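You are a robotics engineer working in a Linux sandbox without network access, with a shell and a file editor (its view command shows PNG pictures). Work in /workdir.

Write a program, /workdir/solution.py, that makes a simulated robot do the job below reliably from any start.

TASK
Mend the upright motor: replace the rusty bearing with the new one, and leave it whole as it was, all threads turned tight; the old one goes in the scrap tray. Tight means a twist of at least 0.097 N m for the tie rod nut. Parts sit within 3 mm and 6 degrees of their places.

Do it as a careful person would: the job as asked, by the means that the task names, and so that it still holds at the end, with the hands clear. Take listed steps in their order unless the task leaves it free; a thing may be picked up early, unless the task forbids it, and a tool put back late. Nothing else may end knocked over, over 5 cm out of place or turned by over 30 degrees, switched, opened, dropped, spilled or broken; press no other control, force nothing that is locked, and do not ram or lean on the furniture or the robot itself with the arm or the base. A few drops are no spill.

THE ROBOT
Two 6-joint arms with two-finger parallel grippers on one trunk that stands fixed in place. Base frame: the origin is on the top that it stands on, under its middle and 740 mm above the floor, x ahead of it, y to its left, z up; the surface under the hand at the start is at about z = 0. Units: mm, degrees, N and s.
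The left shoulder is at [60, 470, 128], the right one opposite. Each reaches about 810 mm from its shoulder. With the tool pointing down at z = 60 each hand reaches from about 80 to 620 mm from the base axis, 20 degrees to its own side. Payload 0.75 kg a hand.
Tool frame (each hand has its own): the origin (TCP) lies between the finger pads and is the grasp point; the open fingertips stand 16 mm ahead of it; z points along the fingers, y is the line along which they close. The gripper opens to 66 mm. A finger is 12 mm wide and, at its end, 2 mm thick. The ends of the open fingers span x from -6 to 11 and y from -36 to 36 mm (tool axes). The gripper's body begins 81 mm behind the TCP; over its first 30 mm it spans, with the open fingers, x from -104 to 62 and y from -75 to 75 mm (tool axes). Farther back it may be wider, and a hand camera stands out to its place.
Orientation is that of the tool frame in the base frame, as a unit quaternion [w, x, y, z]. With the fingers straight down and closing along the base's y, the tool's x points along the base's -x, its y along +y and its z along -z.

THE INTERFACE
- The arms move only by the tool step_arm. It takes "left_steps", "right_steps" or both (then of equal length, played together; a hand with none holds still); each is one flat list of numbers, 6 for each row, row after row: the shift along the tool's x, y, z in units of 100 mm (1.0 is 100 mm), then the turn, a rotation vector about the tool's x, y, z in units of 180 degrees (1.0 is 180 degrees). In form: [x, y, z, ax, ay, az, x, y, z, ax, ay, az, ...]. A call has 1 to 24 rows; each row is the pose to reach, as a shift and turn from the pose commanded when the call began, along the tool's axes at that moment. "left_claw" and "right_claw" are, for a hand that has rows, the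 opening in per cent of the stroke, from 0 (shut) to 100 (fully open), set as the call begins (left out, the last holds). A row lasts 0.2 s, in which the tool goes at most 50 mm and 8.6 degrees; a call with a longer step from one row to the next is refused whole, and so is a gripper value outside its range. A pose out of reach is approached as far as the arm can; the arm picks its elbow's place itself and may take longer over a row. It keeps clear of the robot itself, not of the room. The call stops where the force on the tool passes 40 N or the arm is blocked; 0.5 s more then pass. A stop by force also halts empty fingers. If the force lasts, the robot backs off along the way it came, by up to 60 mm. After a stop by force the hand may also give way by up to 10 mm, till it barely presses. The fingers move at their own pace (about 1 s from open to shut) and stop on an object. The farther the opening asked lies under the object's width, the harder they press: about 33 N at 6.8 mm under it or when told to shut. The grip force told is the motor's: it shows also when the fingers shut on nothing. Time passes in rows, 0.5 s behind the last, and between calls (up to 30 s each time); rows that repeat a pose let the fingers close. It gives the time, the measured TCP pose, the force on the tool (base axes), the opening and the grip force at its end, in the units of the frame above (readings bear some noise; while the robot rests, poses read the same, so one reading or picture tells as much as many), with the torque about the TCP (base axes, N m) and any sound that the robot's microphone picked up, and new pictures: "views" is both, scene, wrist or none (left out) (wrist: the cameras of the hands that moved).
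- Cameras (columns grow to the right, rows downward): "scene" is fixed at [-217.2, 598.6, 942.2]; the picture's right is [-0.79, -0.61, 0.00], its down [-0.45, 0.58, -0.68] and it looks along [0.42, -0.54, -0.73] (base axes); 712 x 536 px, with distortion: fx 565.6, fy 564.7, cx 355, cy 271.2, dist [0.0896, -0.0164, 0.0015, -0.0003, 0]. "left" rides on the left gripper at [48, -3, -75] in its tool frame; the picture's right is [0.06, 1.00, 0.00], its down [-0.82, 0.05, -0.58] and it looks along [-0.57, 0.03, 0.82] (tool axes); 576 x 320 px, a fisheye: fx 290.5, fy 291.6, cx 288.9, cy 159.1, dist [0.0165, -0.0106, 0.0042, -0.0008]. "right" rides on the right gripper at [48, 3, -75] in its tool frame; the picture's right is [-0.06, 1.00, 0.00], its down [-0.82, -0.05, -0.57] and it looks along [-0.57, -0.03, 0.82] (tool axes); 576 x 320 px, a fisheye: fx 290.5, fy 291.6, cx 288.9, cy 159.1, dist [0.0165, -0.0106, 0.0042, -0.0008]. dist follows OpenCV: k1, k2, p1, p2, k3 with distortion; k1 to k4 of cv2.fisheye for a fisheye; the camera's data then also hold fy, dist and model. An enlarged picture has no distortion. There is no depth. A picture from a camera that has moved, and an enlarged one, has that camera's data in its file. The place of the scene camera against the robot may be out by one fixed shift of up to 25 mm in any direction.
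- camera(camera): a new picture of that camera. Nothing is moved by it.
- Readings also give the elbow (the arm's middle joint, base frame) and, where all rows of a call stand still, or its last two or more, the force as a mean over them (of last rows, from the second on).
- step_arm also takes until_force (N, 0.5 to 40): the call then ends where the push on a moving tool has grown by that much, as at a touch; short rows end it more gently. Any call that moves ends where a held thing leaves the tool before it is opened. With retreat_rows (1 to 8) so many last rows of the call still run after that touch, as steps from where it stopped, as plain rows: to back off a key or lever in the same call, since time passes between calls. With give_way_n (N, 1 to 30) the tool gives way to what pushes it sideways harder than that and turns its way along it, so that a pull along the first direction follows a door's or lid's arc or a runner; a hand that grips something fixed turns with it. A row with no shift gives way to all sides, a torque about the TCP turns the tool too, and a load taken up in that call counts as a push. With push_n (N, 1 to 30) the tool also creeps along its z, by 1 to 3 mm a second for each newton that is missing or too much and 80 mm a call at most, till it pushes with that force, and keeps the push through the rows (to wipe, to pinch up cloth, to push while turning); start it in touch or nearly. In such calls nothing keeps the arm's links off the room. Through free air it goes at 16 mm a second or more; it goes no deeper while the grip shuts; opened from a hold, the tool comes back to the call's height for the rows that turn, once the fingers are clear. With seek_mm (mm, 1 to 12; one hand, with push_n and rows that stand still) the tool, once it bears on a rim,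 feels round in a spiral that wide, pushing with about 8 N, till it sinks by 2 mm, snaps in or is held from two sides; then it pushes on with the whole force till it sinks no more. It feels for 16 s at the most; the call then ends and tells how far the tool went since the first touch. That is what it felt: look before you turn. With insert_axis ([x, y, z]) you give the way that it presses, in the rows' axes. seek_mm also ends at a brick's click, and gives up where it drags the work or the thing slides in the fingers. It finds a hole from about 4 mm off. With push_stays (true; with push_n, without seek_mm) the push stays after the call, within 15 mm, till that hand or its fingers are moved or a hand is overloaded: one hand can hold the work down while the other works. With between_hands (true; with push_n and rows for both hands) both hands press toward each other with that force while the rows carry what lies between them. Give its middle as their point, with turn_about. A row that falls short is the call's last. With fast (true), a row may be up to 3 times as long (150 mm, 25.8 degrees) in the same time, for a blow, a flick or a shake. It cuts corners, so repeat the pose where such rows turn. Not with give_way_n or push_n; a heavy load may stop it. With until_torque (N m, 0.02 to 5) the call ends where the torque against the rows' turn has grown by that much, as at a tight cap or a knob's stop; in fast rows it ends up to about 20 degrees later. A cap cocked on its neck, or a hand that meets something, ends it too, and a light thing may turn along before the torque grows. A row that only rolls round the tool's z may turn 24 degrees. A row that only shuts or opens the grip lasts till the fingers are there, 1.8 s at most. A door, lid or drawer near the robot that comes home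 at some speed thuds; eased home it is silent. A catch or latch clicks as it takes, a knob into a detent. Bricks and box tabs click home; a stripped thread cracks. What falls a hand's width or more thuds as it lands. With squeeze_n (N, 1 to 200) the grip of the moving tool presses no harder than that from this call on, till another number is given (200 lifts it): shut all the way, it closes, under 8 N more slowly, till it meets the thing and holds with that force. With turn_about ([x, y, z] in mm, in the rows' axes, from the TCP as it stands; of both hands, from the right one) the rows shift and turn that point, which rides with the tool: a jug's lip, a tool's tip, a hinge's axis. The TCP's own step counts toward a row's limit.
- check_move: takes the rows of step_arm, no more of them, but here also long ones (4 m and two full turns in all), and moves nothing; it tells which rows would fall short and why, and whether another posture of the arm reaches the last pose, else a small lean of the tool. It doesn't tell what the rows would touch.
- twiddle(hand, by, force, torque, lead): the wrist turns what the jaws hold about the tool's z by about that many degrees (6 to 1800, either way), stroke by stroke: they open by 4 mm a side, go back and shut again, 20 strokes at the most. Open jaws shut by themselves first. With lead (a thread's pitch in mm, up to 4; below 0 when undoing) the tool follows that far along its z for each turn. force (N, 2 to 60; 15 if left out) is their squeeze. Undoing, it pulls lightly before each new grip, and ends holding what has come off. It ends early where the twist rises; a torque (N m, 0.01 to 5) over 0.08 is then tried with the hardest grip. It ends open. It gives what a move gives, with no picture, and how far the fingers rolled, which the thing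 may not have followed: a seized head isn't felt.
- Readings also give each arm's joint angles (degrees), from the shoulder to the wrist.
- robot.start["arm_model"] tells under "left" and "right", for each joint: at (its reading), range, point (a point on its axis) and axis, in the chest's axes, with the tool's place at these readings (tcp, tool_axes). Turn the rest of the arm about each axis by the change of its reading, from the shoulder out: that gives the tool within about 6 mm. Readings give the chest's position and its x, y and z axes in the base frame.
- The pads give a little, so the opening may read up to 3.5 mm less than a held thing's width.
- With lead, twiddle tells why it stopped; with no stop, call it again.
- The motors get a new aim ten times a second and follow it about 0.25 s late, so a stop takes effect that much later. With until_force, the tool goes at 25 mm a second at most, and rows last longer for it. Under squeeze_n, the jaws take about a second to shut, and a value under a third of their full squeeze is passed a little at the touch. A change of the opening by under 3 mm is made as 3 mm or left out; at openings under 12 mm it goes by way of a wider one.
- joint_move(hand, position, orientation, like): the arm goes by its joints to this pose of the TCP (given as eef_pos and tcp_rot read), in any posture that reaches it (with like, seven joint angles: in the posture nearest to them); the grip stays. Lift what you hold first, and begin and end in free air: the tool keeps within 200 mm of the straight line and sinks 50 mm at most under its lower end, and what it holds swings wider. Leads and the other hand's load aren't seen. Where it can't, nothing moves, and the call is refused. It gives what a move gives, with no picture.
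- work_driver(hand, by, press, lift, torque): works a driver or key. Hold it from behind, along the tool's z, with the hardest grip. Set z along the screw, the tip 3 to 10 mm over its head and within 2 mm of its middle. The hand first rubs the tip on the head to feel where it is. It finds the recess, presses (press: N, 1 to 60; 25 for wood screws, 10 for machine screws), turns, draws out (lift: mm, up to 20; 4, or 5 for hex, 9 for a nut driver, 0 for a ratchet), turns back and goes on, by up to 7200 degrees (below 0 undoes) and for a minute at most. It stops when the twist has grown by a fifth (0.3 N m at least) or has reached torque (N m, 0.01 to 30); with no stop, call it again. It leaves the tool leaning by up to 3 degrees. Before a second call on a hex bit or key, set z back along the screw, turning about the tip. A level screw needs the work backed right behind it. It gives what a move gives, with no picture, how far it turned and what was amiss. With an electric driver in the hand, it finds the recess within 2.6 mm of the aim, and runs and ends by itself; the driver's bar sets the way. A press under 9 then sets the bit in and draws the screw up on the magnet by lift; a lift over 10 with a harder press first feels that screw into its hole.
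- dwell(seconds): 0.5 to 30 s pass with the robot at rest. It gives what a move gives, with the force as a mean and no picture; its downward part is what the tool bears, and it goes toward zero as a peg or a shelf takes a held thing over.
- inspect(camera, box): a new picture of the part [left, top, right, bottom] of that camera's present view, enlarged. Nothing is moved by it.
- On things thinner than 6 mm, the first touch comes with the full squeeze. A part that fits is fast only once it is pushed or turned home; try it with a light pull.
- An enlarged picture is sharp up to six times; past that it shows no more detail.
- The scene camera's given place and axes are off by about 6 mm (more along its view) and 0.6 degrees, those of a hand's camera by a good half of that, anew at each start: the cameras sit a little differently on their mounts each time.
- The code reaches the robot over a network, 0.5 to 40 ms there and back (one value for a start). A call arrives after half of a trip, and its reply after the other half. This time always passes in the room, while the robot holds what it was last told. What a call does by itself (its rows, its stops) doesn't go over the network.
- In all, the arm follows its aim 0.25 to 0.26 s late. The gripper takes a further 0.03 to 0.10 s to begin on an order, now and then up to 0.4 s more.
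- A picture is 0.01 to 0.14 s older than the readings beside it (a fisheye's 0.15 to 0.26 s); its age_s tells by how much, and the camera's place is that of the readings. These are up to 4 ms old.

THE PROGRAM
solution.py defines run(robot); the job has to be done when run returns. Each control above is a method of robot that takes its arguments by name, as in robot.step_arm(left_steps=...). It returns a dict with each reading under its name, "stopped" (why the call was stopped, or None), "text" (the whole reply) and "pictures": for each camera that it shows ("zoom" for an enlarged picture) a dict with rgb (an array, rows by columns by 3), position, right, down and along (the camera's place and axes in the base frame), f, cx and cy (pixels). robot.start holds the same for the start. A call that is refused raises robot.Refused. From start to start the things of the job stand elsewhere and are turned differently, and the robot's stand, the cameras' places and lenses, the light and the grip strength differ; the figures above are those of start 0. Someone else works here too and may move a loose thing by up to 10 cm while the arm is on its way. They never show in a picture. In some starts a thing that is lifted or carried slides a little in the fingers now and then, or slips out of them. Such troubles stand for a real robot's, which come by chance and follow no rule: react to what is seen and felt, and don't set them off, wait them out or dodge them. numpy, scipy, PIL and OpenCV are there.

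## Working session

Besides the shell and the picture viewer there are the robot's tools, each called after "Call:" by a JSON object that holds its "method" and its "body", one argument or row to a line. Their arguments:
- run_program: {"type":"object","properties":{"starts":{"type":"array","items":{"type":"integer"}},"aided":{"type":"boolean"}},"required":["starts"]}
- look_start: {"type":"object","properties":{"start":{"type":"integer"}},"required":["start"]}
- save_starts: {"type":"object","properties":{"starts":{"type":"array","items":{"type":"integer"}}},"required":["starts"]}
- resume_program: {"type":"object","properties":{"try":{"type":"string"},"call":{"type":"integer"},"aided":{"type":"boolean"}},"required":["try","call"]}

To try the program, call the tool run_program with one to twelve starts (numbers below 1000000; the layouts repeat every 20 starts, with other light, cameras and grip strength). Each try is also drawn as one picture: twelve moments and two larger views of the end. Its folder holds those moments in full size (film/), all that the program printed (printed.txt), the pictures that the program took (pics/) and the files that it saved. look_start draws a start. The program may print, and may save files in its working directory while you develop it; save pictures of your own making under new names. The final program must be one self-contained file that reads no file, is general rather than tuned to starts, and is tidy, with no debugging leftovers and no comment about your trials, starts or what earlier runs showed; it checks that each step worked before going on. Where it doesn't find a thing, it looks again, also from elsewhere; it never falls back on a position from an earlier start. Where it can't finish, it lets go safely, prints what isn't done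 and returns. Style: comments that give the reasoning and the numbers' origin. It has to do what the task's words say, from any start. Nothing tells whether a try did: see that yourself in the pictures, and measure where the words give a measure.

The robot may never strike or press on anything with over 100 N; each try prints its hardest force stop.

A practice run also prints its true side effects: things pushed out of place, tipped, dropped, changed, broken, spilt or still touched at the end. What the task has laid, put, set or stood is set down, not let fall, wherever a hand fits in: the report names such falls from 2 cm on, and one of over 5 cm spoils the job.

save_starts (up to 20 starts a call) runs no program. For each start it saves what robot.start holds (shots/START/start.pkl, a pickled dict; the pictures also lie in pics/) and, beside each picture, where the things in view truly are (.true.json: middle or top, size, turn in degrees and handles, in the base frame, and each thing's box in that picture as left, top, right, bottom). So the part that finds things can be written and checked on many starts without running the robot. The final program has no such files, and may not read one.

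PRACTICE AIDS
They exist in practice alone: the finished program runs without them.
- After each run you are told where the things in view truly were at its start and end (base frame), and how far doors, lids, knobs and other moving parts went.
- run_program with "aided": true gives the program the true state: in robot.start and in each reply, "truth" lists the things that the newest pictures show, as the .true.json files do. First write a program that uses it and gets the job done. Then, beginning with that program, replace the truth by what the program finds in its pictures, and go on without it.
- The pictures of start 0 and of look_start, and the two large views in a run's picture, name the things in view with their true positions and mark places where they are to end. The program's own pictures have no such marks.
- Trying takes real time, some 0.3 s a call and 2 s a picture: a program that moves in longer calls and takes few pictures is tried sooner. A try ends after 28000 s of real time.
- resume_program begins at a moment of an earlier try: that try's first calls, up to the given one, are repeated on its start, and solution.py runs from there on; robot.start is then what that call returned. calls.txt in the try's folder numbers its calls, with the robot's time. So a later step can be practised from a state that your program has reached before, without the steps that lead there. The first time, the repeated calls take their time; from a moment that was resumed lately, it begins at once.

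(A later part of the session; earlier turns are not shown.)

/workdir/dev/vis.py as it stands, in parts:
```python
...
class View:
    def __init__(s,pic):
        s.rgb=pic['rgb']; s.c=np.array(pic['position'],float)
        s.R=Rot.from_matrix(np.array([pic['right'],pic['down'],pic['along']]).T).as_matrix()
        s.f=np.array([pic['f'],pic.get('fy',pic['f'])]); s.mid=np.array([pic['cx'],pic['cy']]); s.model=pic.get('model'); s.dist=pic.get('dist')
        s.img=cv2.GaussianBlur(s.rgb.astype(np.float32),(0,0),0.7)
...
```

View /workdir/pics/a.png

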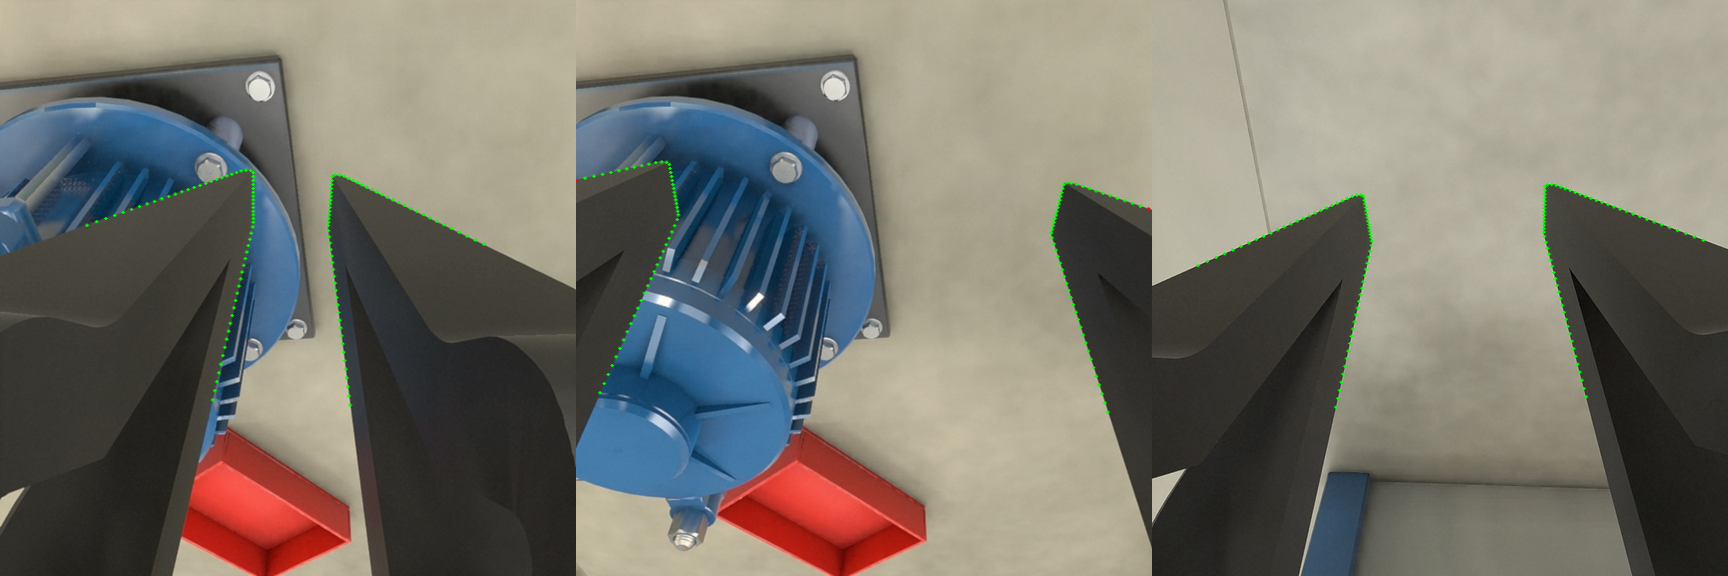

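```bash
mkdir -p /workdir/src; cd /workdir; cat > src/10_geometry.py <<'E'
import cv2
import numpy as np
from scipy.optimize import least_squares
from scipy.spatial.transform import Rotation

X, Y, UP = np.eye(3)


class Trouble(Exception):
    """A step did not work and could not be put right."""


# ---------------------------------------------------------------- geometry

def turn(vector):
    """Rotation matrix of a rotation vector in degrees."""
    return Rotation.from_rotvec(vector, degrees=True).as_matrix()


def angles(matrix):
    """Rotation vector, in degrees, of a rotation matrix."""
    return Rotation.from_matrix(matrix).as_rotvec(degrees=True)


def norm(v):
    return np.linalg.norm(v, axis=-1)


def unit(v):
    return v / norm(v)[..., None]


def radial(degrees):
    a = np.radians(degrees)
    return np.stack([np.cos(a), np.sin(a), 0 * a], -1)


def heading(v):
    return np.degrees(np.arctan2(v[1], v[0]))


def wrap(a, period=360):
    return (a + period / 2) % period - period / 2


def flat(p, z=0.0):
    return np.array([p[0], p[1], z], float)


def downward(yaw, lean=0.0):
    """Tool axes with the fingers down and the hand camera looking towards `yaw`.

    A positive lean swings the fingertips towards `yaw`, the wrist away from it.
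    """
    return turn(yaw * UP) @ np.diag([-1.0, 1.0, -1.0]) @ turn(-lean * Y)


class Pose:
    """A rigid frame: place p and axes R (as columns)."""

    def __init__(self, p=(0, 0, 0), R=np.eye(3)):
        self.p, self.R = np.array(p, float), np.array(R, float)

    def __matmul__(self, other):
        return Pose(self.at(other.p), self.R @ other.R)

    def at(self, points):
        return np.asarray(points, float) @ self.R.T + self.p

    def local(self, points):
        return (np.asarray(points, float) - self.p) @ self.R

    def inverse(self):
        return Pose(-self.p @ self.R, self.R.T)

    def moved(self, shift):
        return Pose(self.p + shift, self.R)

    def nudged(self, x, pivot):
        """Turned by x[:3] about the pivot, then shifted by x[3:]."""
        Q = turn(x[:3])
        return Pose(pivot + Q @ (self.p - pivot) + x[3:], Q @ self.R)

    def gap(self, other):
        """Shift and turn that lead from this pose to the other."""
        return np.r_[other.p - self.p, angles(other.R @ self.R.T)]

    @property
    def yaw(self):
        return heading(self.R[:, 0])

    @property
    def tilt(self):
        return np.degrees(np.arccos(min(1.0, abs(self.R[2, 2]))))
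E
cat > src/20_shapes.py <<'E'


# ---------------------------------------------------------------- shapes

class Shape:
    """Points on the edges of a body, and the solids that can hide them.

    Each edge row holds a point, its tangent and the normals of the two faces that meet there.
    """

    def __init__(self, *parts):
        self.rows, self.sides, self.cylinders, self.boxes = (
            sum((getattr(part, name) for part in parts), [])
            for name in ("rows", "sides", "cylinders", "boxes"))

    def add(self, *fields):
        self.rows.append(np.stack(np.broadcast_arrays(*fields), 1).astype(float))

    def line(self, a, b, face1, face2, n):
        a, b = np.array(a, float), np.array(b, float)
        self.add(a + (b - a) * ((np.arange(n) + 0.5) / n)[:, None], unit(b - a), face1, face2)

    def lathe(self, profile, n, at=(0, 0), arc=(0, 360)):
        """Circles at the corners of an (r, z) profile that runs up outside, then inward."""
        profile = np.array(profile, float)
        run = unit(np.diff(profile, axis=0))
        e = radial(arc[0] + (np.arange(n) + 0.5) * (arc[1] - arc[0]) / n)
        for i in range(1, len(profile) - 1):
            faces = [dz * e - dr * UP for dr, dz in run[i - 1:i + 1]]
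            self.add(flat(at, profile[i, 1]) + profile[i, 0] * e, np.cross(UP, e), *faces)

    def seen_from(self, eye):
        """Points and tangents of the edges that an eye at this place can see."""
        rows = list(self.rows)
        for x, y, r, z0, z1, n in self.sides:  # outlines of round sides depend on the eye
            d = eye[:2] - (x, y)
            half = np.degrees(np.arccos(min(1, r / norm(d))))
            for e in radial(heading(d) + np.array([-half, half])):
                P = flat((x, y)) + r * e + np.linspace(z0, z1, n)[:, None] * UP
                rows.append(np.stack(np.broadcast_arrays(P, UP, eye - P, eye - P), 1))
        rows = np.concatenate(rows)
        to_eye = unit(eye - rows[:, 0])
        rows = rows[np.einsum("nfk,nk->nf", rows[:, 2:], to_eye).max(1) > 0.05]
        rows = rows[~self.hides(rows[:, 0], eye)]
        return rows[:, 0], rows[:, 1]

    def hides(self, P, eye):
        """Whether the way from each point to the eye cuts through over 0.8 mm of a solid."""
        D = unit(eye - P)
        hidden = np.zeros(len(P), bool)

        def slab(o, d, low, high):
            d = np.where(np.abs(d) < 1e-9, 1e-9, d)
            return np.sort([(low - o) / d, (high - o) / d], axis=0)

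        for x, y, r, z0, z1 in self.cylinders:
            o = P[:, :2] - (x, y)
            a, b = (D[:, :2] ** 2).sum(1) + 1e-9, (o * D[:, :2]).sum(1)
            h = np.sqrt(np.maximum(b * b - a * ((o * o).sum(1) - r * r), 0))
            t0, t1 = slab(P[:, 2], D[:, 2], z0, z1)
            hidden |= np.minimum(t1, (h - b) / a) > np.maximum(t0, (-h - b) / a).clip(0) + 0.8
        for yaw, low, high in self.boxes:
            Q = turn(yaw * UP)
            t0, t1 = slab(P @ Q, D @ Q, np.array(low), np.array(high))
            hidden |= t1.min(1) > t0.max(1).clip(0) + 0.8
        return hidden


# The parts' dimensions (mm) are measured from enlarged pictures. The motor's frame has its
# origin on the bench under the shaft, the tie rods on its y axis and the terminal box at -x.
RODS = (68.0, -68.0)
ROD_TOP = 150.0
SHIELD_SEAT, LUG_TOP, HUB_TOP = 125.0, 136.0, 153.0
HUB_RADIUS = 23.5
NUT_HEIGHT, NUT_FLATS = 11.0, 13.0
BEARING_HEIGHT, BEARING_RADIUS = 11.0, 17.5
TIP = 16.0  # the fingertips stand this far ahead of the TCP


def housing_shape():
    s = Shape()
    for e in radial(np.arange(0, 360, 90.0)):
        t = np.cross(UP, e)
        for half, z, *faces in ((82.7, 9.6, UP, e + UP), (84, 8.3, e, e + UP), (84, 0, e, e)):
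            s.line(half * e - 80 * t + z * UP, half * e + 80 * t + z * UP, *faces, 30)
        for half, z in ((73.1, 15.0), (52.1, 54.2)):  # bolts of the plate and of the flange
            at = ((e + t) * half)[:2]
            s.lathe([(4.8, z - 1), (4.8, z), (0, z)], 14, at)
            s.lathe([(6.6, z - 6), (6.6, z - 4.8), (0, z - 4.8)], 14, at)
            s.cylinders.append((*at, 4.8, z - 6, z - 0.5))
    s.lathe([(83, 40.1), (84, 40.1), (84, 47.2), (82.5, 48.7), (0, 48.7)], 140)
    s.cylinders += [(0, 0, 83.5, 40, 47.2), (0, 0, 55.7, 48, 124.7)]
    for yaw in range(5, 360, 10):  # cooling fins, left out at the rods and at the box
        if abs(yaw % 180 - 90) < 10 or abs(yaw - 180) < 20:
            continue
        e = radial(float(yaw))
        t = np.cross(UP, e)
        s.boxes.append((yaw, (50, -1.2, 58), (63.1, 1.2, 118.8)))
        for side in (-1.2 * t, 1.2 * t):
            corner = 63.1 * e + side + 118.8 * UP
            s.line(63.1 * e + side + 58 * UP, corner, e, unit(side), 7)
            s.line(57 * e + side + 121.6 * UP, corner, UP + e / 2, unit(side), 3)
    s.boxes.append((0, (-89, -25, 60), (-40, 25, 109)))
    for y in RODS:
        s.sides.append((0, y, 4, 54, 110, 10))
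        s.lathe([(4, 147), (2.67, ROD_TOP), (0, ROD_TOP)], 12, (0, y))
        s.cylinders.append((0, y, 3.8, 50, 147))
        s.boxes.append((0, (-8.5, y - 9, 115), (8.5, y + 9, 124.7)))
    return s


def shield_shape():
    """The end shield, at the height at which it sits on the motor."""
    s = Shape()
    s.lathe([(56, 125), (56, 133.8), (54, 135.9), (0, 135.9)], 140)
    s.lathe([(HUB_RADIUS, 140), (HUB_RADIUS, 150.8), (21.5, HUB_TOP), (0, HUB_TOP)], 60)
    s.cylinders += [(0, 0, 55.7, 125, 133.8), (0, 0, 53.7, 125, 135.6),
                    (0, 0, 23.2, 125, 150.8), (0, 0, 21.2, 125, 152.7)]
    s.sides += [(0, 0, HUB_RADIUS, 141, 149, 4), (0, 0, 56, 126, 133, 3)]
    for e in radial(np.arange(0, 360, 60.0)):
        for side in (-1.3 * np.cross(UP, e), 1.3 * np.cross(UP, e)):
            s.line(24 * e + side + 139.6 * UP, 49.7 * e + side + 136.4 * UP, UP, unit(side), 10)
    for y in RODS:
        out = np.sign(y) * 90
        s.lathe([(9.9, 125), (9.9, 135.5), (0, 135.5)], 24, (0, y), (out - 110, out + 110))
        s.cylinders.append((0, y, 9.5, 125, 135))
        s.boxes.append((out, (54, -7, 125), (68, 7, 135.5)))
    return s


def nut_shape(at=(0, 0), foot=0.0):
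    s = Shape()
    top = foot + NUT_HEIGHT - 0.1
    s.lathe([(7, top - 1), (6.35, top), (4.95, top), (4.95, top - 5)], 24, at)
    s.cylinders.append((*at, 6.5, foot, top - 1))
    return s


def finger_shape(width):
    """Outline of the two fingertips as the hand camera sees it, in the tool's frame."""
    s = Shape()
    for side in (-1, 1):
        def corner(x, y, z):
            return x, side * (width / 2 - 0.09 + y), z
        far, near, outer = corner(-1.58, 0, TIP), corner(8.45, 0, TIP), corner(8.45, 1.59, TIP)
        for a, b, n in ((far, near, 14), (near, outer, 2), (far, corner(-13.09, 3.22, -16), 24),
                        (outer, corner(14.62, 16.27, -16), 24)):
            s.line(a, b, -UP, -UP, n)
    return s


HOUSING, SHIELD = housing_shape(), shield_shape()
E
cat > src/30_vision.py <<'E'


# ---------------------------------------------------------------- vision

class View:
    """A picture with its camera's pose and lens."""

    def __init__(self, picture):
        self.rgb = picture["rgb"]
        axes = np.array([picture["right"], picture["down"], picture["along"]]).T
        self.camera = Pose(picture["position"], Rotation.from_matrix(axes).as_matrix())
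        self.f = np.array([picture["f"], picture.get("fy", picture["f"])])
        self.middle = np.array([picture["cx"], picture["cy"]])
        self.model, self.dist = picture.get("model"), picture.get("dist")
        self.image = cv2.GaussianBlur(self.rgb.astype(np.float32), (0, 0), 0.7)
        self.size = np.array(self.rgb.shape[1::-1])
        self.free = np.ones(self.rgb.shape[:2], np.uint8)  # 0 where the hand covers the picture
        self._edge_maps = None

    def pixels(self, P):
        """Pixels of points given in the camera's frame."""
        xy = P[..., :2] / np.maximum(P[..., 2:], 1.0)
        r2, k = (xy ** 2).sum(-1, keepdims=True) + 1e-12, self.dist
        if self.model == "fisheye":
            t = np.arctan(np.sqrt(r2))
            xy = xy / np.sqrt(r2) * t * np.polyval([*k[::-1], 1], t * t)
        elif self.model == "radial":
            xy = (xy * np.polyval([k[4], k[1], k[0], 1], r2) + r2 * [k[3], k[2]]
                  + 2 * xy * (xy * [k[3], k[2]]).sum(-1, keepdims=True))
        return xy * self.f + self.middle

    def project(self, P):
        return self.pixels(self.camera.local(P))

    def shows(self, uv):
        """Whether these pixels lie in the picture and are not covered by the hand."""
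        i = np.clip(uv.round().astype(int), 0, self.size - 1)
        return ((uv > 3) & (uv < self.size - 4)).all(-1) & (self.free[i[..., 1], i[..., 0]] > 0)

    def cover(self, P, margin=3):
        """Marks the convex outline of these points (camera frame) as covered."""
        outline = cv2.convexHull(self.pixels(P).round().astype(np.int32))
        cv2.fillConvexPoly(self.free, outline, 0)
        cv2.polylines(self.free, [outline], True, 0, 2 * margin + 1)

    def colours(self, uv):
        uv = uv.astype(np.float32)
        return cv2.remap(self.image, uv[..., 0], uv[..., 1], cv2.INTER_LINEAR,
                         borderMode=cv2.BORDER_REPLICATE)

    def edges_across(self, uv, along, reach):
        """Steps in colour on short lines across the expected edges: offsets and strengths."""
        across = np.c_[-along[:, 1], along[:, 0]]
        steps = np.arange(-reach - 2, reach + 2.1, 0.5)
        line = uv[:, None] + steps[None, :, None] * across[:, None]
        a, b, c = (self.colours(line + d * along[:, None]) for d in (-1.5, 0, 1.5))
        mean = (a + b + c) / 3
        slope = norm(mean[:, 2:] - mean[:, :-2])
        left, g, right = slope[:, :-2], slope[:, 1:-1], slope[:, 2:]
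        # A true edge peaks, stands above the grain and runs the expected way.
        peak = (g > left) & (g >= right) & (g > 3) & (g > norm(a - c)[:, 2:-2] / 2)
        offset = steps[2:-2] + 0.25 * (left - right) / np.minimum(left - 2 * g + right, -1e-6)
        return across, np.where(peak, offset, 0), np.where(peak, g / (g + 12), 0)

    def edge_maps(self):
        """Edge strength in 12 directions, less its local mean so that clutter gains nothing."""
        if self._edge_maps is None:
            gx, gy = (cv2.Sobel(self.image, cv2.CV_32F, *k, scale=0.25) for k in ((1, 0), (0, 1)))
            total = np.sqrt((gx ** 2 + gy ** 2).sum(2)) + 1e-3
            self._edge_maps = []
            for c, s, _ in radial(np.arange(12) * 15.0).astype(np.float32):
                g = norm(gx * c + gy * s)
                e = g / (g + 20) * (g / total) ** 8
                self._edge_maps.append(cv2.GaussianBlur(e, (0, 0), 1.3)
                                       - cv2.GaussianBlur(e, (0, 0), 6))
        return np.array(self._edge_maps)


class Match:
    """Fits a shape's edges to a picture, by moving the shape from a guessed pose.

    `spread` holds the doubt in the guess: degrees about x, y, z at `pivot`, then mm along them.
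    """

    def __init__(self, view, shape, pose, pivot, spread, hidden=None):
        self.view, self.shape, self.pose, self.hidden = view, shape, pose, hidden
        self.pivot, self.spread = np.array(pivot, float), np.maximum(spread, 1e-4)
        self.moved = np.zeros(6)
        self.score = self.support = 0.0

    def linearise(self):
        """Pixels and directions of the visible edge points, and how they shift with the pose."""
        view = self.view
        P, T = self.shape.seen_from(self.pose.local(view.camera.p))
        P, T = self.pose.at(P), T @ self.pose.R.T
        keep = view.shows(view.project(P))
        if self.hidden:
            keep &= ~self.hidden(P, view.camera.p)
        P, T = P[keep], T[keep]
        uv = view.project(P)
        pushes = [np.cross(np.radians(e), P - self.pivot) for e in np.eye(3)] + list(np.eye(3))
        J = np.stack([view.project(P + 0.01 * d) - uv for d in pushes], -1) * 100
        return P, uv, unit(view.project(P + 0.1 * T) - uv), J

    def move(self, x):
        self.pose = self.pose.nudged(x, self.pivot)
        self.pivot = self.pivot + x[3:]
        self.moved += x

    def search(self, reach=60):
        """Coarse search: patches of the shape are scored for every shift, then poses are drawn."""
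        P, uv, along, J = self.linearise()
        if len(P) < 24:
            return self
        maps = np.pad(self.view.edge_maps(), ((0, 0), (reach, reach), (reach, reach)))
        bins = np.round(np.degrees(np.arctan2(along[:, 0], -along[:, 1])) / 15).astype(int) % 12
        count, size = min(24, len(P) // 6), 2 * reach + 1
        cv2.setRNGSeed(0)
        patch = cv2.kmeans(P.astype(np.float32), count, None, (3, 10, 0.1), 1,
                           cv2.KMEANS_PP_CENTERS)[1].ravel()
        scores = np.zeros((count, size, size), np.float32)
        for (x, y), b, k in zip(uv.round().astype(int), bins, patch):
            scores[k] += maps[b, y:y + size, x:x + size]
        J = np.array([J[patch == k].mean(0) for k in range(count)])
        stiffness = np.einsum("kij,kil->jl", J, J) / count
        rng = np.random.default_rng(0)
        draws = rng.normal(size=(40000, 6)) * self.spread
        for slack, keep, step in ((7, 400, 0.5), (5, 200, 0.3), (3, 100, 0.16), (1, 1, 0)):
            grown = np.array([cv2.dilate(s, np.ones((slack, slack))) for s in scores])
            at = np.clip(np.tensordot(draws, J, (1, 2)).round().astype(int) + reach, 0, size - 1)
            total = grown[np.arange(count), at[..., 1], at[..., 0]].sum(1)
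            best = draws[np.argsort(-total)[:keep]]
            if step:  # the next draws wander mostly where the picture changes least
                doubt = stiffness / (0.4 * slack) ** 2 + np.diag((self.spread * step) ** -2.0)
                noise = rng.normal(size=(20000, 6)) @ np.linalg.cholesky(np.linalg.inv(doubt)).T
                draws = np.vstack([best, np.repeat(best, 20000 // keep, 0) + noise])
        self.move(best[0])
        return self

    def refine(self, widths=(2, 1.5, 1, 0.8, 0.7)):
        """Robust least squares on the nearest edges, trusting ever nearer ones (px)."""
        for width in widths:
            P, uv, along, J = self.linearise()
            if len(P) < 12:
                self.score = self.support = 0.0
                break
            across, offsets, strengths = self.view.edges_across(uv, along, 2 * width + 1.5)
            J, x, prior = (J * across[:, :, None]).sum(1), np.zeros(6), self.spread ** -2.0
            for _ in range(4):
                weights = strengths * np.exp(-0.5 * ((offsets - (J @ x)[:, None]) / width) ** 2)
                r, w = offsets[np.arange(len(P)), weights.argmax(1)], weights.max(1)
                self.weight = J.T @ (J * w[:, None]) + np.diag(prior)
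                x = np.linalg.solve(self.weight, J.T @ (w * r) - prior * self.moved)
            self.move(x)
            self.score, self.support = w.mean(), w.sum()
            self.uv, self.w = uv, w
        return self
E
cat > src/40_arm.py <<'E'


# ---------------------------------------------------------------- the arms

class Arm:
    """One arm: its kinematics, the errors of its readings, and moves that allow for friction."""

    JOINTS = [0, 1, 3, 4, 5, 6]  # the third of the seven readings is a fixed dummy
    # A joint sticks until its aim is this far off (degrees; measured by slow sweeps).
    STICK = np.array([0.3, 0.55, 0.5, 0.13, 0.13, 0.3])

    def __init__(self, robot, side):
        self.robot, self.side = robot, side
        start = robot.start
        model = start["arm_model"][side]
        chest = Pose(start["chest position"], np.array(start["chest axes"]).T)
        self.zero = np.array(model["at"])[self.JOINTS]
        self.limits = np.array(model["range"])[self.JOINTS]
        self.points = chest.at(np.array(model["point"])[self.JOINTS])
        self.axes = unit(np.array(model["axis"])[self.JOINTS] @ chest.R.T)
        tool_axes = Rotation.from_matrix(np.array(model["tool_axes"]).T).as_matrix()
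        self.home = chest @ Pose(model["tcp"], tool_axes)
        self.base = flat(self.points[0])
        self.read(start)
        self.aim = self.q.copy()  # the joint angles last commanded
        self.sag = np.zeros(6)  # where the joints would rest without friction, less their aim
        self.mount = self.reading.inverse() @ View(start["pictures"][side]).camera
        self.errors = np.zeros(9)  # offsets of the six joints, and of the arm's foot
        self.sightings = []  # (joint angles, true tool pose, weight)
        self.trim = Pose()  # what the newest sighting adds to that model, in the tool's frame

    # -- kinematics

    def forward(self, q):
        """Tool pose at these joint angles, and its change (mm, degrees) per degree of each."""
        link, axes, points = Pose(), [], []
        for axis, point, Q in zip(self.axes, self.points,
                                  turn(self.axes * (q - self.zero)[:, None])):
            axes.append(link.R @ axis)
            points.append(link.at(point))
            link = link @ Pose(point - Q @ point, Q)
        tool, axes = link @ self.home, np.array(axes)
        return tool, np.vstack([np.radians(np.cross(axes, tool.p - points)).T, axes.T])

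    def inverse(self, pose, q):
        """Joint angles near q for a pose, or None if the arm is too short."""
        q = np.array(q, float)
        for _ in range(40):
            tool, J = self.forward(q)
            gap = tool.gap(pose)
            if np.abs(gap).max() < 2e-3:
                return q
            step = np.linalg.solve(J.T @ J + 1e-3 * np.eye(6), J.T @ gap)
            q += step * min(1, 25 / np.abs(step).max())
        return None

    def modelled(self, q, errors):
        return self.forward(q + errors[:6])[0].moved(errors[6:])

    @property
    def tool(self):
        """Where the tool truly is, as far as is known."""
        return self.modelled(self.q, self.errors) @ self.trim

    def joints_for(self, pose, near=None):
        """Readings at which the tool truly has this pose, or None if it can't get there."""
        pose = (pose @ self.trim.inverse()).moved(-self.errors[6:])
        if near is None:  # elbow up, wrist bent down, rolled as the pose needs
            swing = heading(pose.p - 200 * pose.R[:, 2] - self.base)
            way = self.axes[0, 2]
            near = [way * swing, 10, 75, 0, 90, way * wrap(swing - heading(-pose.R[:, 0]))]
        q = self.inverse(pose, near)
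        if q is None:
            return None
        q -= self.errors[:6]
        margin = np.array([3, 3, 6, 3, 2.5, 3])
        return q if ((q > self.limits[:, 0] + margin) & (q < self.limits[:, 1] - margin)).all() else None

    def sighted(self, tool, weight=1.0):
        """Takes in a true tool pose, as seen just now, and refits the errors of the readings."""
        self.sightings = self.sightings[-23:] + [(self.q, tool, weight)]
        doubt = np.array([1, 0.7, 0.7, 2.5, 2.5, 3, 4, 4, 1.5])

        def misfit(errors):
            gaps = [self.modelled(q, errors).gap(seen) * [1, 1, 1, 3, 3, 3] * w
                    for q, seen, w in self.sightings]
            return np.r_[np.ravel(gaps) / 0.6, errors / doubt]

        self.errors = least_squares(misfit, self.errors, loss="soft_l1", max_nfev=8).x
        self.trim = self.modelled(self.q, self.errors).inverse() @ tool

    # -- readings and raw moves

    def read(self, reply):
        side = self.side
        w, x, y, z = reply[side + "_tcp_rot"]
        self.reading = Pose(reply[side + "_eef_pos"], Rotation.from_quat([x, y, z, w]).as_matrix())
        rounded = np.array(reply[side + "_joint angles"])[self.JOINTS]
        exact = self.inverse(self.reading, rounded)  # the pose is read finer than the joints
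        self.q = rounded if exact is None else exact
        self.width, self.grip = reply[side + "_width"], reply[side + "_grasp_force"]
        self.force = np.array(reply.get(side + "_mean force", reply[side + "_wrist_force"]))
        self.reply = reply
        return reply

    def play(self, aims, claw=None, **options):
        """Sends joint aims as rows. Returns why the robot stopped, if it did."""
        for i in range(0, len(aims), 24):
            start, rows = self.forward(self.aim)[0], []
            for q in aims[i:i + 24]:
                step = start.inverse() @ self.forward(q)[0]
                rows += [*step.p / 100, *angles(step.R) / 180]
            if claw is not None:
                options[self.side + "_claw"] = float(np.clip(claw / 0.66, 0, 100))
            options[self.side + "_steps"] = [float(v) for v in rows]
            stopped = self.read(self.robot.step_arm(**options))["stopped"]
            self.aim = np.array(aims[i:i + 24][-1])
            if stopped:
                self.aim, self.sag = self.q.copy(), np.zeros(6)
                return stopped
        return None

    def ramp(self, start, end, mm=35.0):
        """Aims that lead evenly from one set of angles to another, within a row's limits."""
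        J = self.forward((start + end) / 2)[1] @ (end - start)
        n = int(max(norm(J[:3]) / mm, norm(J[3:]) / 7, np.abs(end - start).max() / 7)) + 1
        return list(np.linspace(start, end, n + 1)[1:])

    def drive(self, q, moving=True, path=(), mm=35.0, rest=0, **options):
        """Takes the joints to q, aiming each past it by as much as it sticks."""
        before = path[-1] if len(path) else self.q
        way = np.sign(q - before) * moving * (np.abs(q - before) > 0.01)
        goal = np.where(way != 0, q, before) - self.sag + way * self.STICK
        aims = [self.aim]
        for aim in [via - self.sag for via in path] + [goal]:
            aims += self.ramp(aims[-1], aim, mm)
        stopped = self.play(aims[1:] + [goal] * rest, **options)
        if not stopped:  # how far a driven joint missed tells how it sags
            self.sag += np.where(way != 0, 0.5 * np.clip(self.q - q, -1, 1), 0)
        return stopped

    def relax(self, rest=1, **options):
        """Aims each joint at where it is, so that it neither creeps nor pushes."""
        return self.play([self.q - self.sag] * rest, **options)

    def line(self, goal, **options):
        """Moves the tool on a straight line."""
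        start, q, path = self.tool, self.q, []
        gap = start.gap(goal)
        n = int(max(norm(gap[:3]) / 30, norm(gap[3:]) / 20)) + 1
        for k in np.arange(1, n + 1) / n:
            q = self.joints_for(Pose(start.p + k * gap[:3], turn(k * gap[3:]) @ start.R), q)
            if q is None:
                raise Trouble(f"the {self.side} arm can't reach {goal.p.round()}")
            path.append(q)
        return self.drive(path[-1], path=path[:-1], **options)

    def settle(self, goal, mm=0.35, height=0.8, degrees=0.5, point=(0, 0, TIP), tries=14):
        """Brings a point of the tool to where the goal pose has it, in spite of friction.

        The wrist sticks least and has the shortest lever, so it does the fine work: of all
        sets of joints, the cheapest one that can close the gap is moved.
        """
        scale = 1 / np.array([mm, mm, height, degrees, degrees, degrees])
        lever = Pose(point)
        sets = [np.array([k >> j & 1 for j in range(6)], bool) for k in range(1, 64)]
        for _ in range(tries):
            tool = self.tool
            gap = (tool @ lever).gap(goal @ lever) * scale
            if max(norm(gap[:2]), abs(gap[2]), norm(gap[3:5]), abs(gap[5])) < 1:
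                self.relax()
                gap = (self.tool @ lever).gap(goal @ lever) * scale
                if max(norm(gap[:2]), abs(gap[2]), norm(gap[3:5]), abs(gap[5])) < 1.3:
                    return True
            J = self.forward(self.q + self.errors[:6])[1]
            J[:3] += np.radians(np.cross(J[3:].T, tool.R @ lever.p)).T
            J = J * scale[:, None]
            scatter = norm(J.T) * self.STICK * 0.2  # a moved joint lands about this far off
            best = None
            for moving in sets:
                step = np.zeros(6)
                step[moving] = np.linalg.lstsq(J[:, moving], gap, rcond=None)[0]
                cost = norm(gap - J @ step) ** 2 + 0.15 * (scatter[moving] ** 2).sum()
                if best is None or cost < best[0]:
                    best = cost, step, moving
            if self.drive(self.q + best[1], best[2], mm=8):
                return False
        self.relax()
        return False

    # -- the hand camera

    def look(self, box=None):
        """A picture from the hand, placed where the hand truly is, with the fingers masked."""
        if box is None:
            reply = self.robot.camera(camera=self.side)
        else:
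            reply = self.robot.inspect(camera=self.side, box=[int(v) for v in box])
        view = View(reply["pictures"][self.side if box is None else "zoom"])
        view.camera = self.tool @ self.mount
        for side in (-1, 1):
            finger = np.array([(-1.6, 0, TIP), (8.5, 0, TIP), (8.5, 1.6, TIP), (-23, 6, -45),
                               (20, 29, -45), (20, 75, -30), (-23, 75, -45)])
            view.cover(self.mount.local((finger + self.width / 2 * Y) * [1, side, 1]))
        return view

    def calibrate(self):
        """Finds how the camera sits on the hand, from the outline of the fingertips."""
        view = self.look((150, 30, 410, 290))
        view.camera, view.free[:] = self.mount, 1
        match = Match(view, finger_shape(self.width), Pose(), self.mount.p, [0.35] * 3 + [3.5] * 3)
        if match.search(70).refine((4, 2, 1.5, 1, 0.8, 0.7)).score > 0.5:
            self.mount = match.pose.inverse() @ self.mount
        return match
E
cat > dev/build.sh <<'E'
#!/bin/bash
# usage: build.sh [extra files]: concatenates the sources into solution.py
cd /workdir; cat $(ls src/[0-9]*.py) "$@" > solution.py; python3 -m py_compile solution.py
E
chmod +x dev/build.sh
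cat > dev/harness.py <<'E'


# ======== development harness
import pickle, sys, os, time
np.set_printoptions(precision=2, suppress=True, linewidth=200)
LOG = None
def log(*a):
    global LOG
    if LOG is None: LOG = open('log.txt', 'a')
    print(*a, file=LOG, flush=True)
class Rec:
    def __init__(s, robot, n=0): s.r = robot; s.start = robot.start; s.Refused = robot.Refused; s.n = n; s.last = robot.start
    def __getattr__(s, name):
        def f(**kw):
            s.n += 1; r = getattr(s.r, name)(**kw); s.last = r
            if r.get('stopped') or name not in ('step_arm', 'camera', 'inspect', 'dwell') or any(k in kw for k in ('push_n', 'give_way_n')) or 'sound' in r.get('text', '') :
                log('   CALL', s.n, name, {k: v for k, v in kw.items() if 'steps' not in k}, '->', r.get('stopped'), '|', ' / '.join(l for l in r['text'].split('\n') if not l.startswith(('left_', 'right_', 'chest', 'left joints', 'right joints'))))
            return r
        return f
def draw(m, name, k=1.5):
    v = m.view; im = cv2.resize(v.rgb, None, fx=k, fy=k, interpolation=cv2.INTER_CUBIC)
    for p, w in zip(getattr(m, 'uv', []), getattr(m, 'w', [])): cv2.circle(im, tuple(int(x) for x in ((p + .5) * k - .5) * 16), 14, (0, 255, 0) if w > .1 else (255, 0, 0), -1, 16, 4)
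    cs, _ = cv2.findContours(1 - v.free, cv2.RETR_EXTERNAL, cv2.CHAIN_APPROX_SIMPLE); cv2.polylines(im, [(c * k).astype(np.int32) for c in cs], True, (255, 255, 0), 1)
    cv2.imwrite(name + '.jpg', im[..., ::-1])
E
cat > dev/t1.py <<'E'
def run(robot):
    robot=Rec(robot)
    M=flat([t for t in robot.start['truth'] if t['name']=='ribbed end shield'][0]['centre'])
    side='left' if M[1]>=0 else 'right'; sg=1 if side=='left' else -1
    a=Arm(robot,side); b=Arm(robot,'right' if sg>0 else 'left')
    b.line(Pose((280,-420*sg,260),downward(0)))
    motor=Pose(M); S=Shape(HOUSING,SHIELD,*[nut_shape((0,y),136) for y in RODS])
    def fix(spread,tag):
        v=a.look(); m=Match(v,S,motor,v.camera.p,spread).search().refine(); t0=a.tool
        a.sighted(motor@m.pose.inverse()@t0); log('fix',tag,'%.2f %.0f'%(m.score,m.support),t0.gap(a.tool),a.errors); return m
    a.line(Pose(M+[0,68*sg,250],downward(-90*sg)),rest=2)
    m=a.calibrate(); log('mount',a.mount.p,m.score,m.moved); draw(m,'cal')
    draw(fix([2.5]*3+[6]*3,'far'),'far')
    rng=np.random.default_rng(0)
    for i in range(10):
        g=Pose(M+[0,68*sg*(1,-1)[i%2],rng.uniform(178,190)],downward(rng.uniform(-120,-60)*sg if i%2==0 else rng.uniform(20,80)*sg))
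        a.line(Pose(flat(g.p,200),downward(-30*sg))); a.line(g); log('goal',g.p,(a.tool).gap(g))
        for k in range(2):
            n=robot.n; ok=a.settle(g); log('  settle',ok,robot.n-n,(a.tool@Pose(TIP*UP)).gap(g@Pose(TIP*UP)),'sag',a.sag)
            m=fix([.7]*3+[2]*3,'near')
        if i<2: draw(m,f'near{i}')
        g=g.moved(-8*UP); a.line(g,mm=3); log('  down',(a.tool@Pose(TIP*UP)).gap(g@Pose(TIP*UP))); fix([.7]*3+[2]*3,'down')
        a.line(Pose(flat(g.p,200),g.R))
E
dev/build.sh dev/harness.py dev/t1.py
```

```text
(no output)
```

Call:
{"method": "run_program", "body": {
  "starts": [0,1],
  "aided": true
}}

```text
start 0: the program ran to its end; ended at 262 s after 304 calls; force stops 0; side effects: none; picture: runs/009_start0/film.png
truly, at the start (base frame, mm): ribbed end shield middle [200.0, 100.0, 139.0], turned -90.0 degrees; new bearing middle [27.0, -95.0, 6.0], turned -101.0 degrees; tie rod nut middle [200.0, 168.0, 142.0], turned -90.0 degrees; tie rod nut middle [200.0, 32.0, 142.0], turned -90.0 degrees; scrap tray top [213.0, -157.0, 4.0], turned -52.0 degrees; scrap tray middle [213.0, -157.0, 16.0], turned -52.0 degrees; leaflet middle [567.0, 304.0, 133.0], turned -88.0 degrees
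truly, at the end (base frame, mm): ribbed end shield middle [200.0, 100.0, 139.0], turned -90.0 degrees; new bearing middle [27.0, -95.0, 6.0], turned -101.0 degrees; tie rod nut middle [200.0, 168.0, 142.0], turned -90.0 degrees; tie rod nut middle [200.0, 32.0, 142.0], turned -90.0 degrees; scrap tray top [213.0, -157.0, 4.0], turned -52.0 degrees; scrap tray middle [213.0, -157.0, 16.0], turned -52.0 degrees

start 1: the program ran to its end; ended at 229 s after 249 calls; force stops 0; side effects: none; picture: runs/009_start1/film.png
truly, at the start (base frame, mm): ribbed end shield middle [200.0, -100.0, 139.0], turned -90.0 degrees; new bearing middle [52.0, -149.0, 6.0], turned -102.0 degrees; tie rod nut middle [200.0, -32.0, 142.0], turned -90.0 degrees; tie rod nut middle [200.0, -168.0, 142.0], turned -90.0 degrees; scrap tray top [222.0, -324.0, 4.0], turned -5.0 degrees; scrap tray middle [222.0, -324.0, 16.0], turned -5.0 degrees; leaflet middle [460.0, 180.0, 133.0], turned -104.0 degrees
truly, at the end (base frame, mm): ribbed end shield middle [200.0, -100.0, 139.0], turned -90.0 degrees; new bearing middle [52.0, -149.0, 6.0], turned -102.0 degrees; tie rod nut middle [200.0, -32.0, 142.0], turned -90.0 degrees; tie rod nut middle [200.0, -168.0, 142.0], turned -90.0 degrees; scrap tray top [222.0, -324.0, 4.0], turned -5.0 degrees; leaflet middle [460.0, 180.0, 133.0], turned -104.0 degrees; scrap tray middle [222.0, -324.0, 16.0], turned -5.0 degrees
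```

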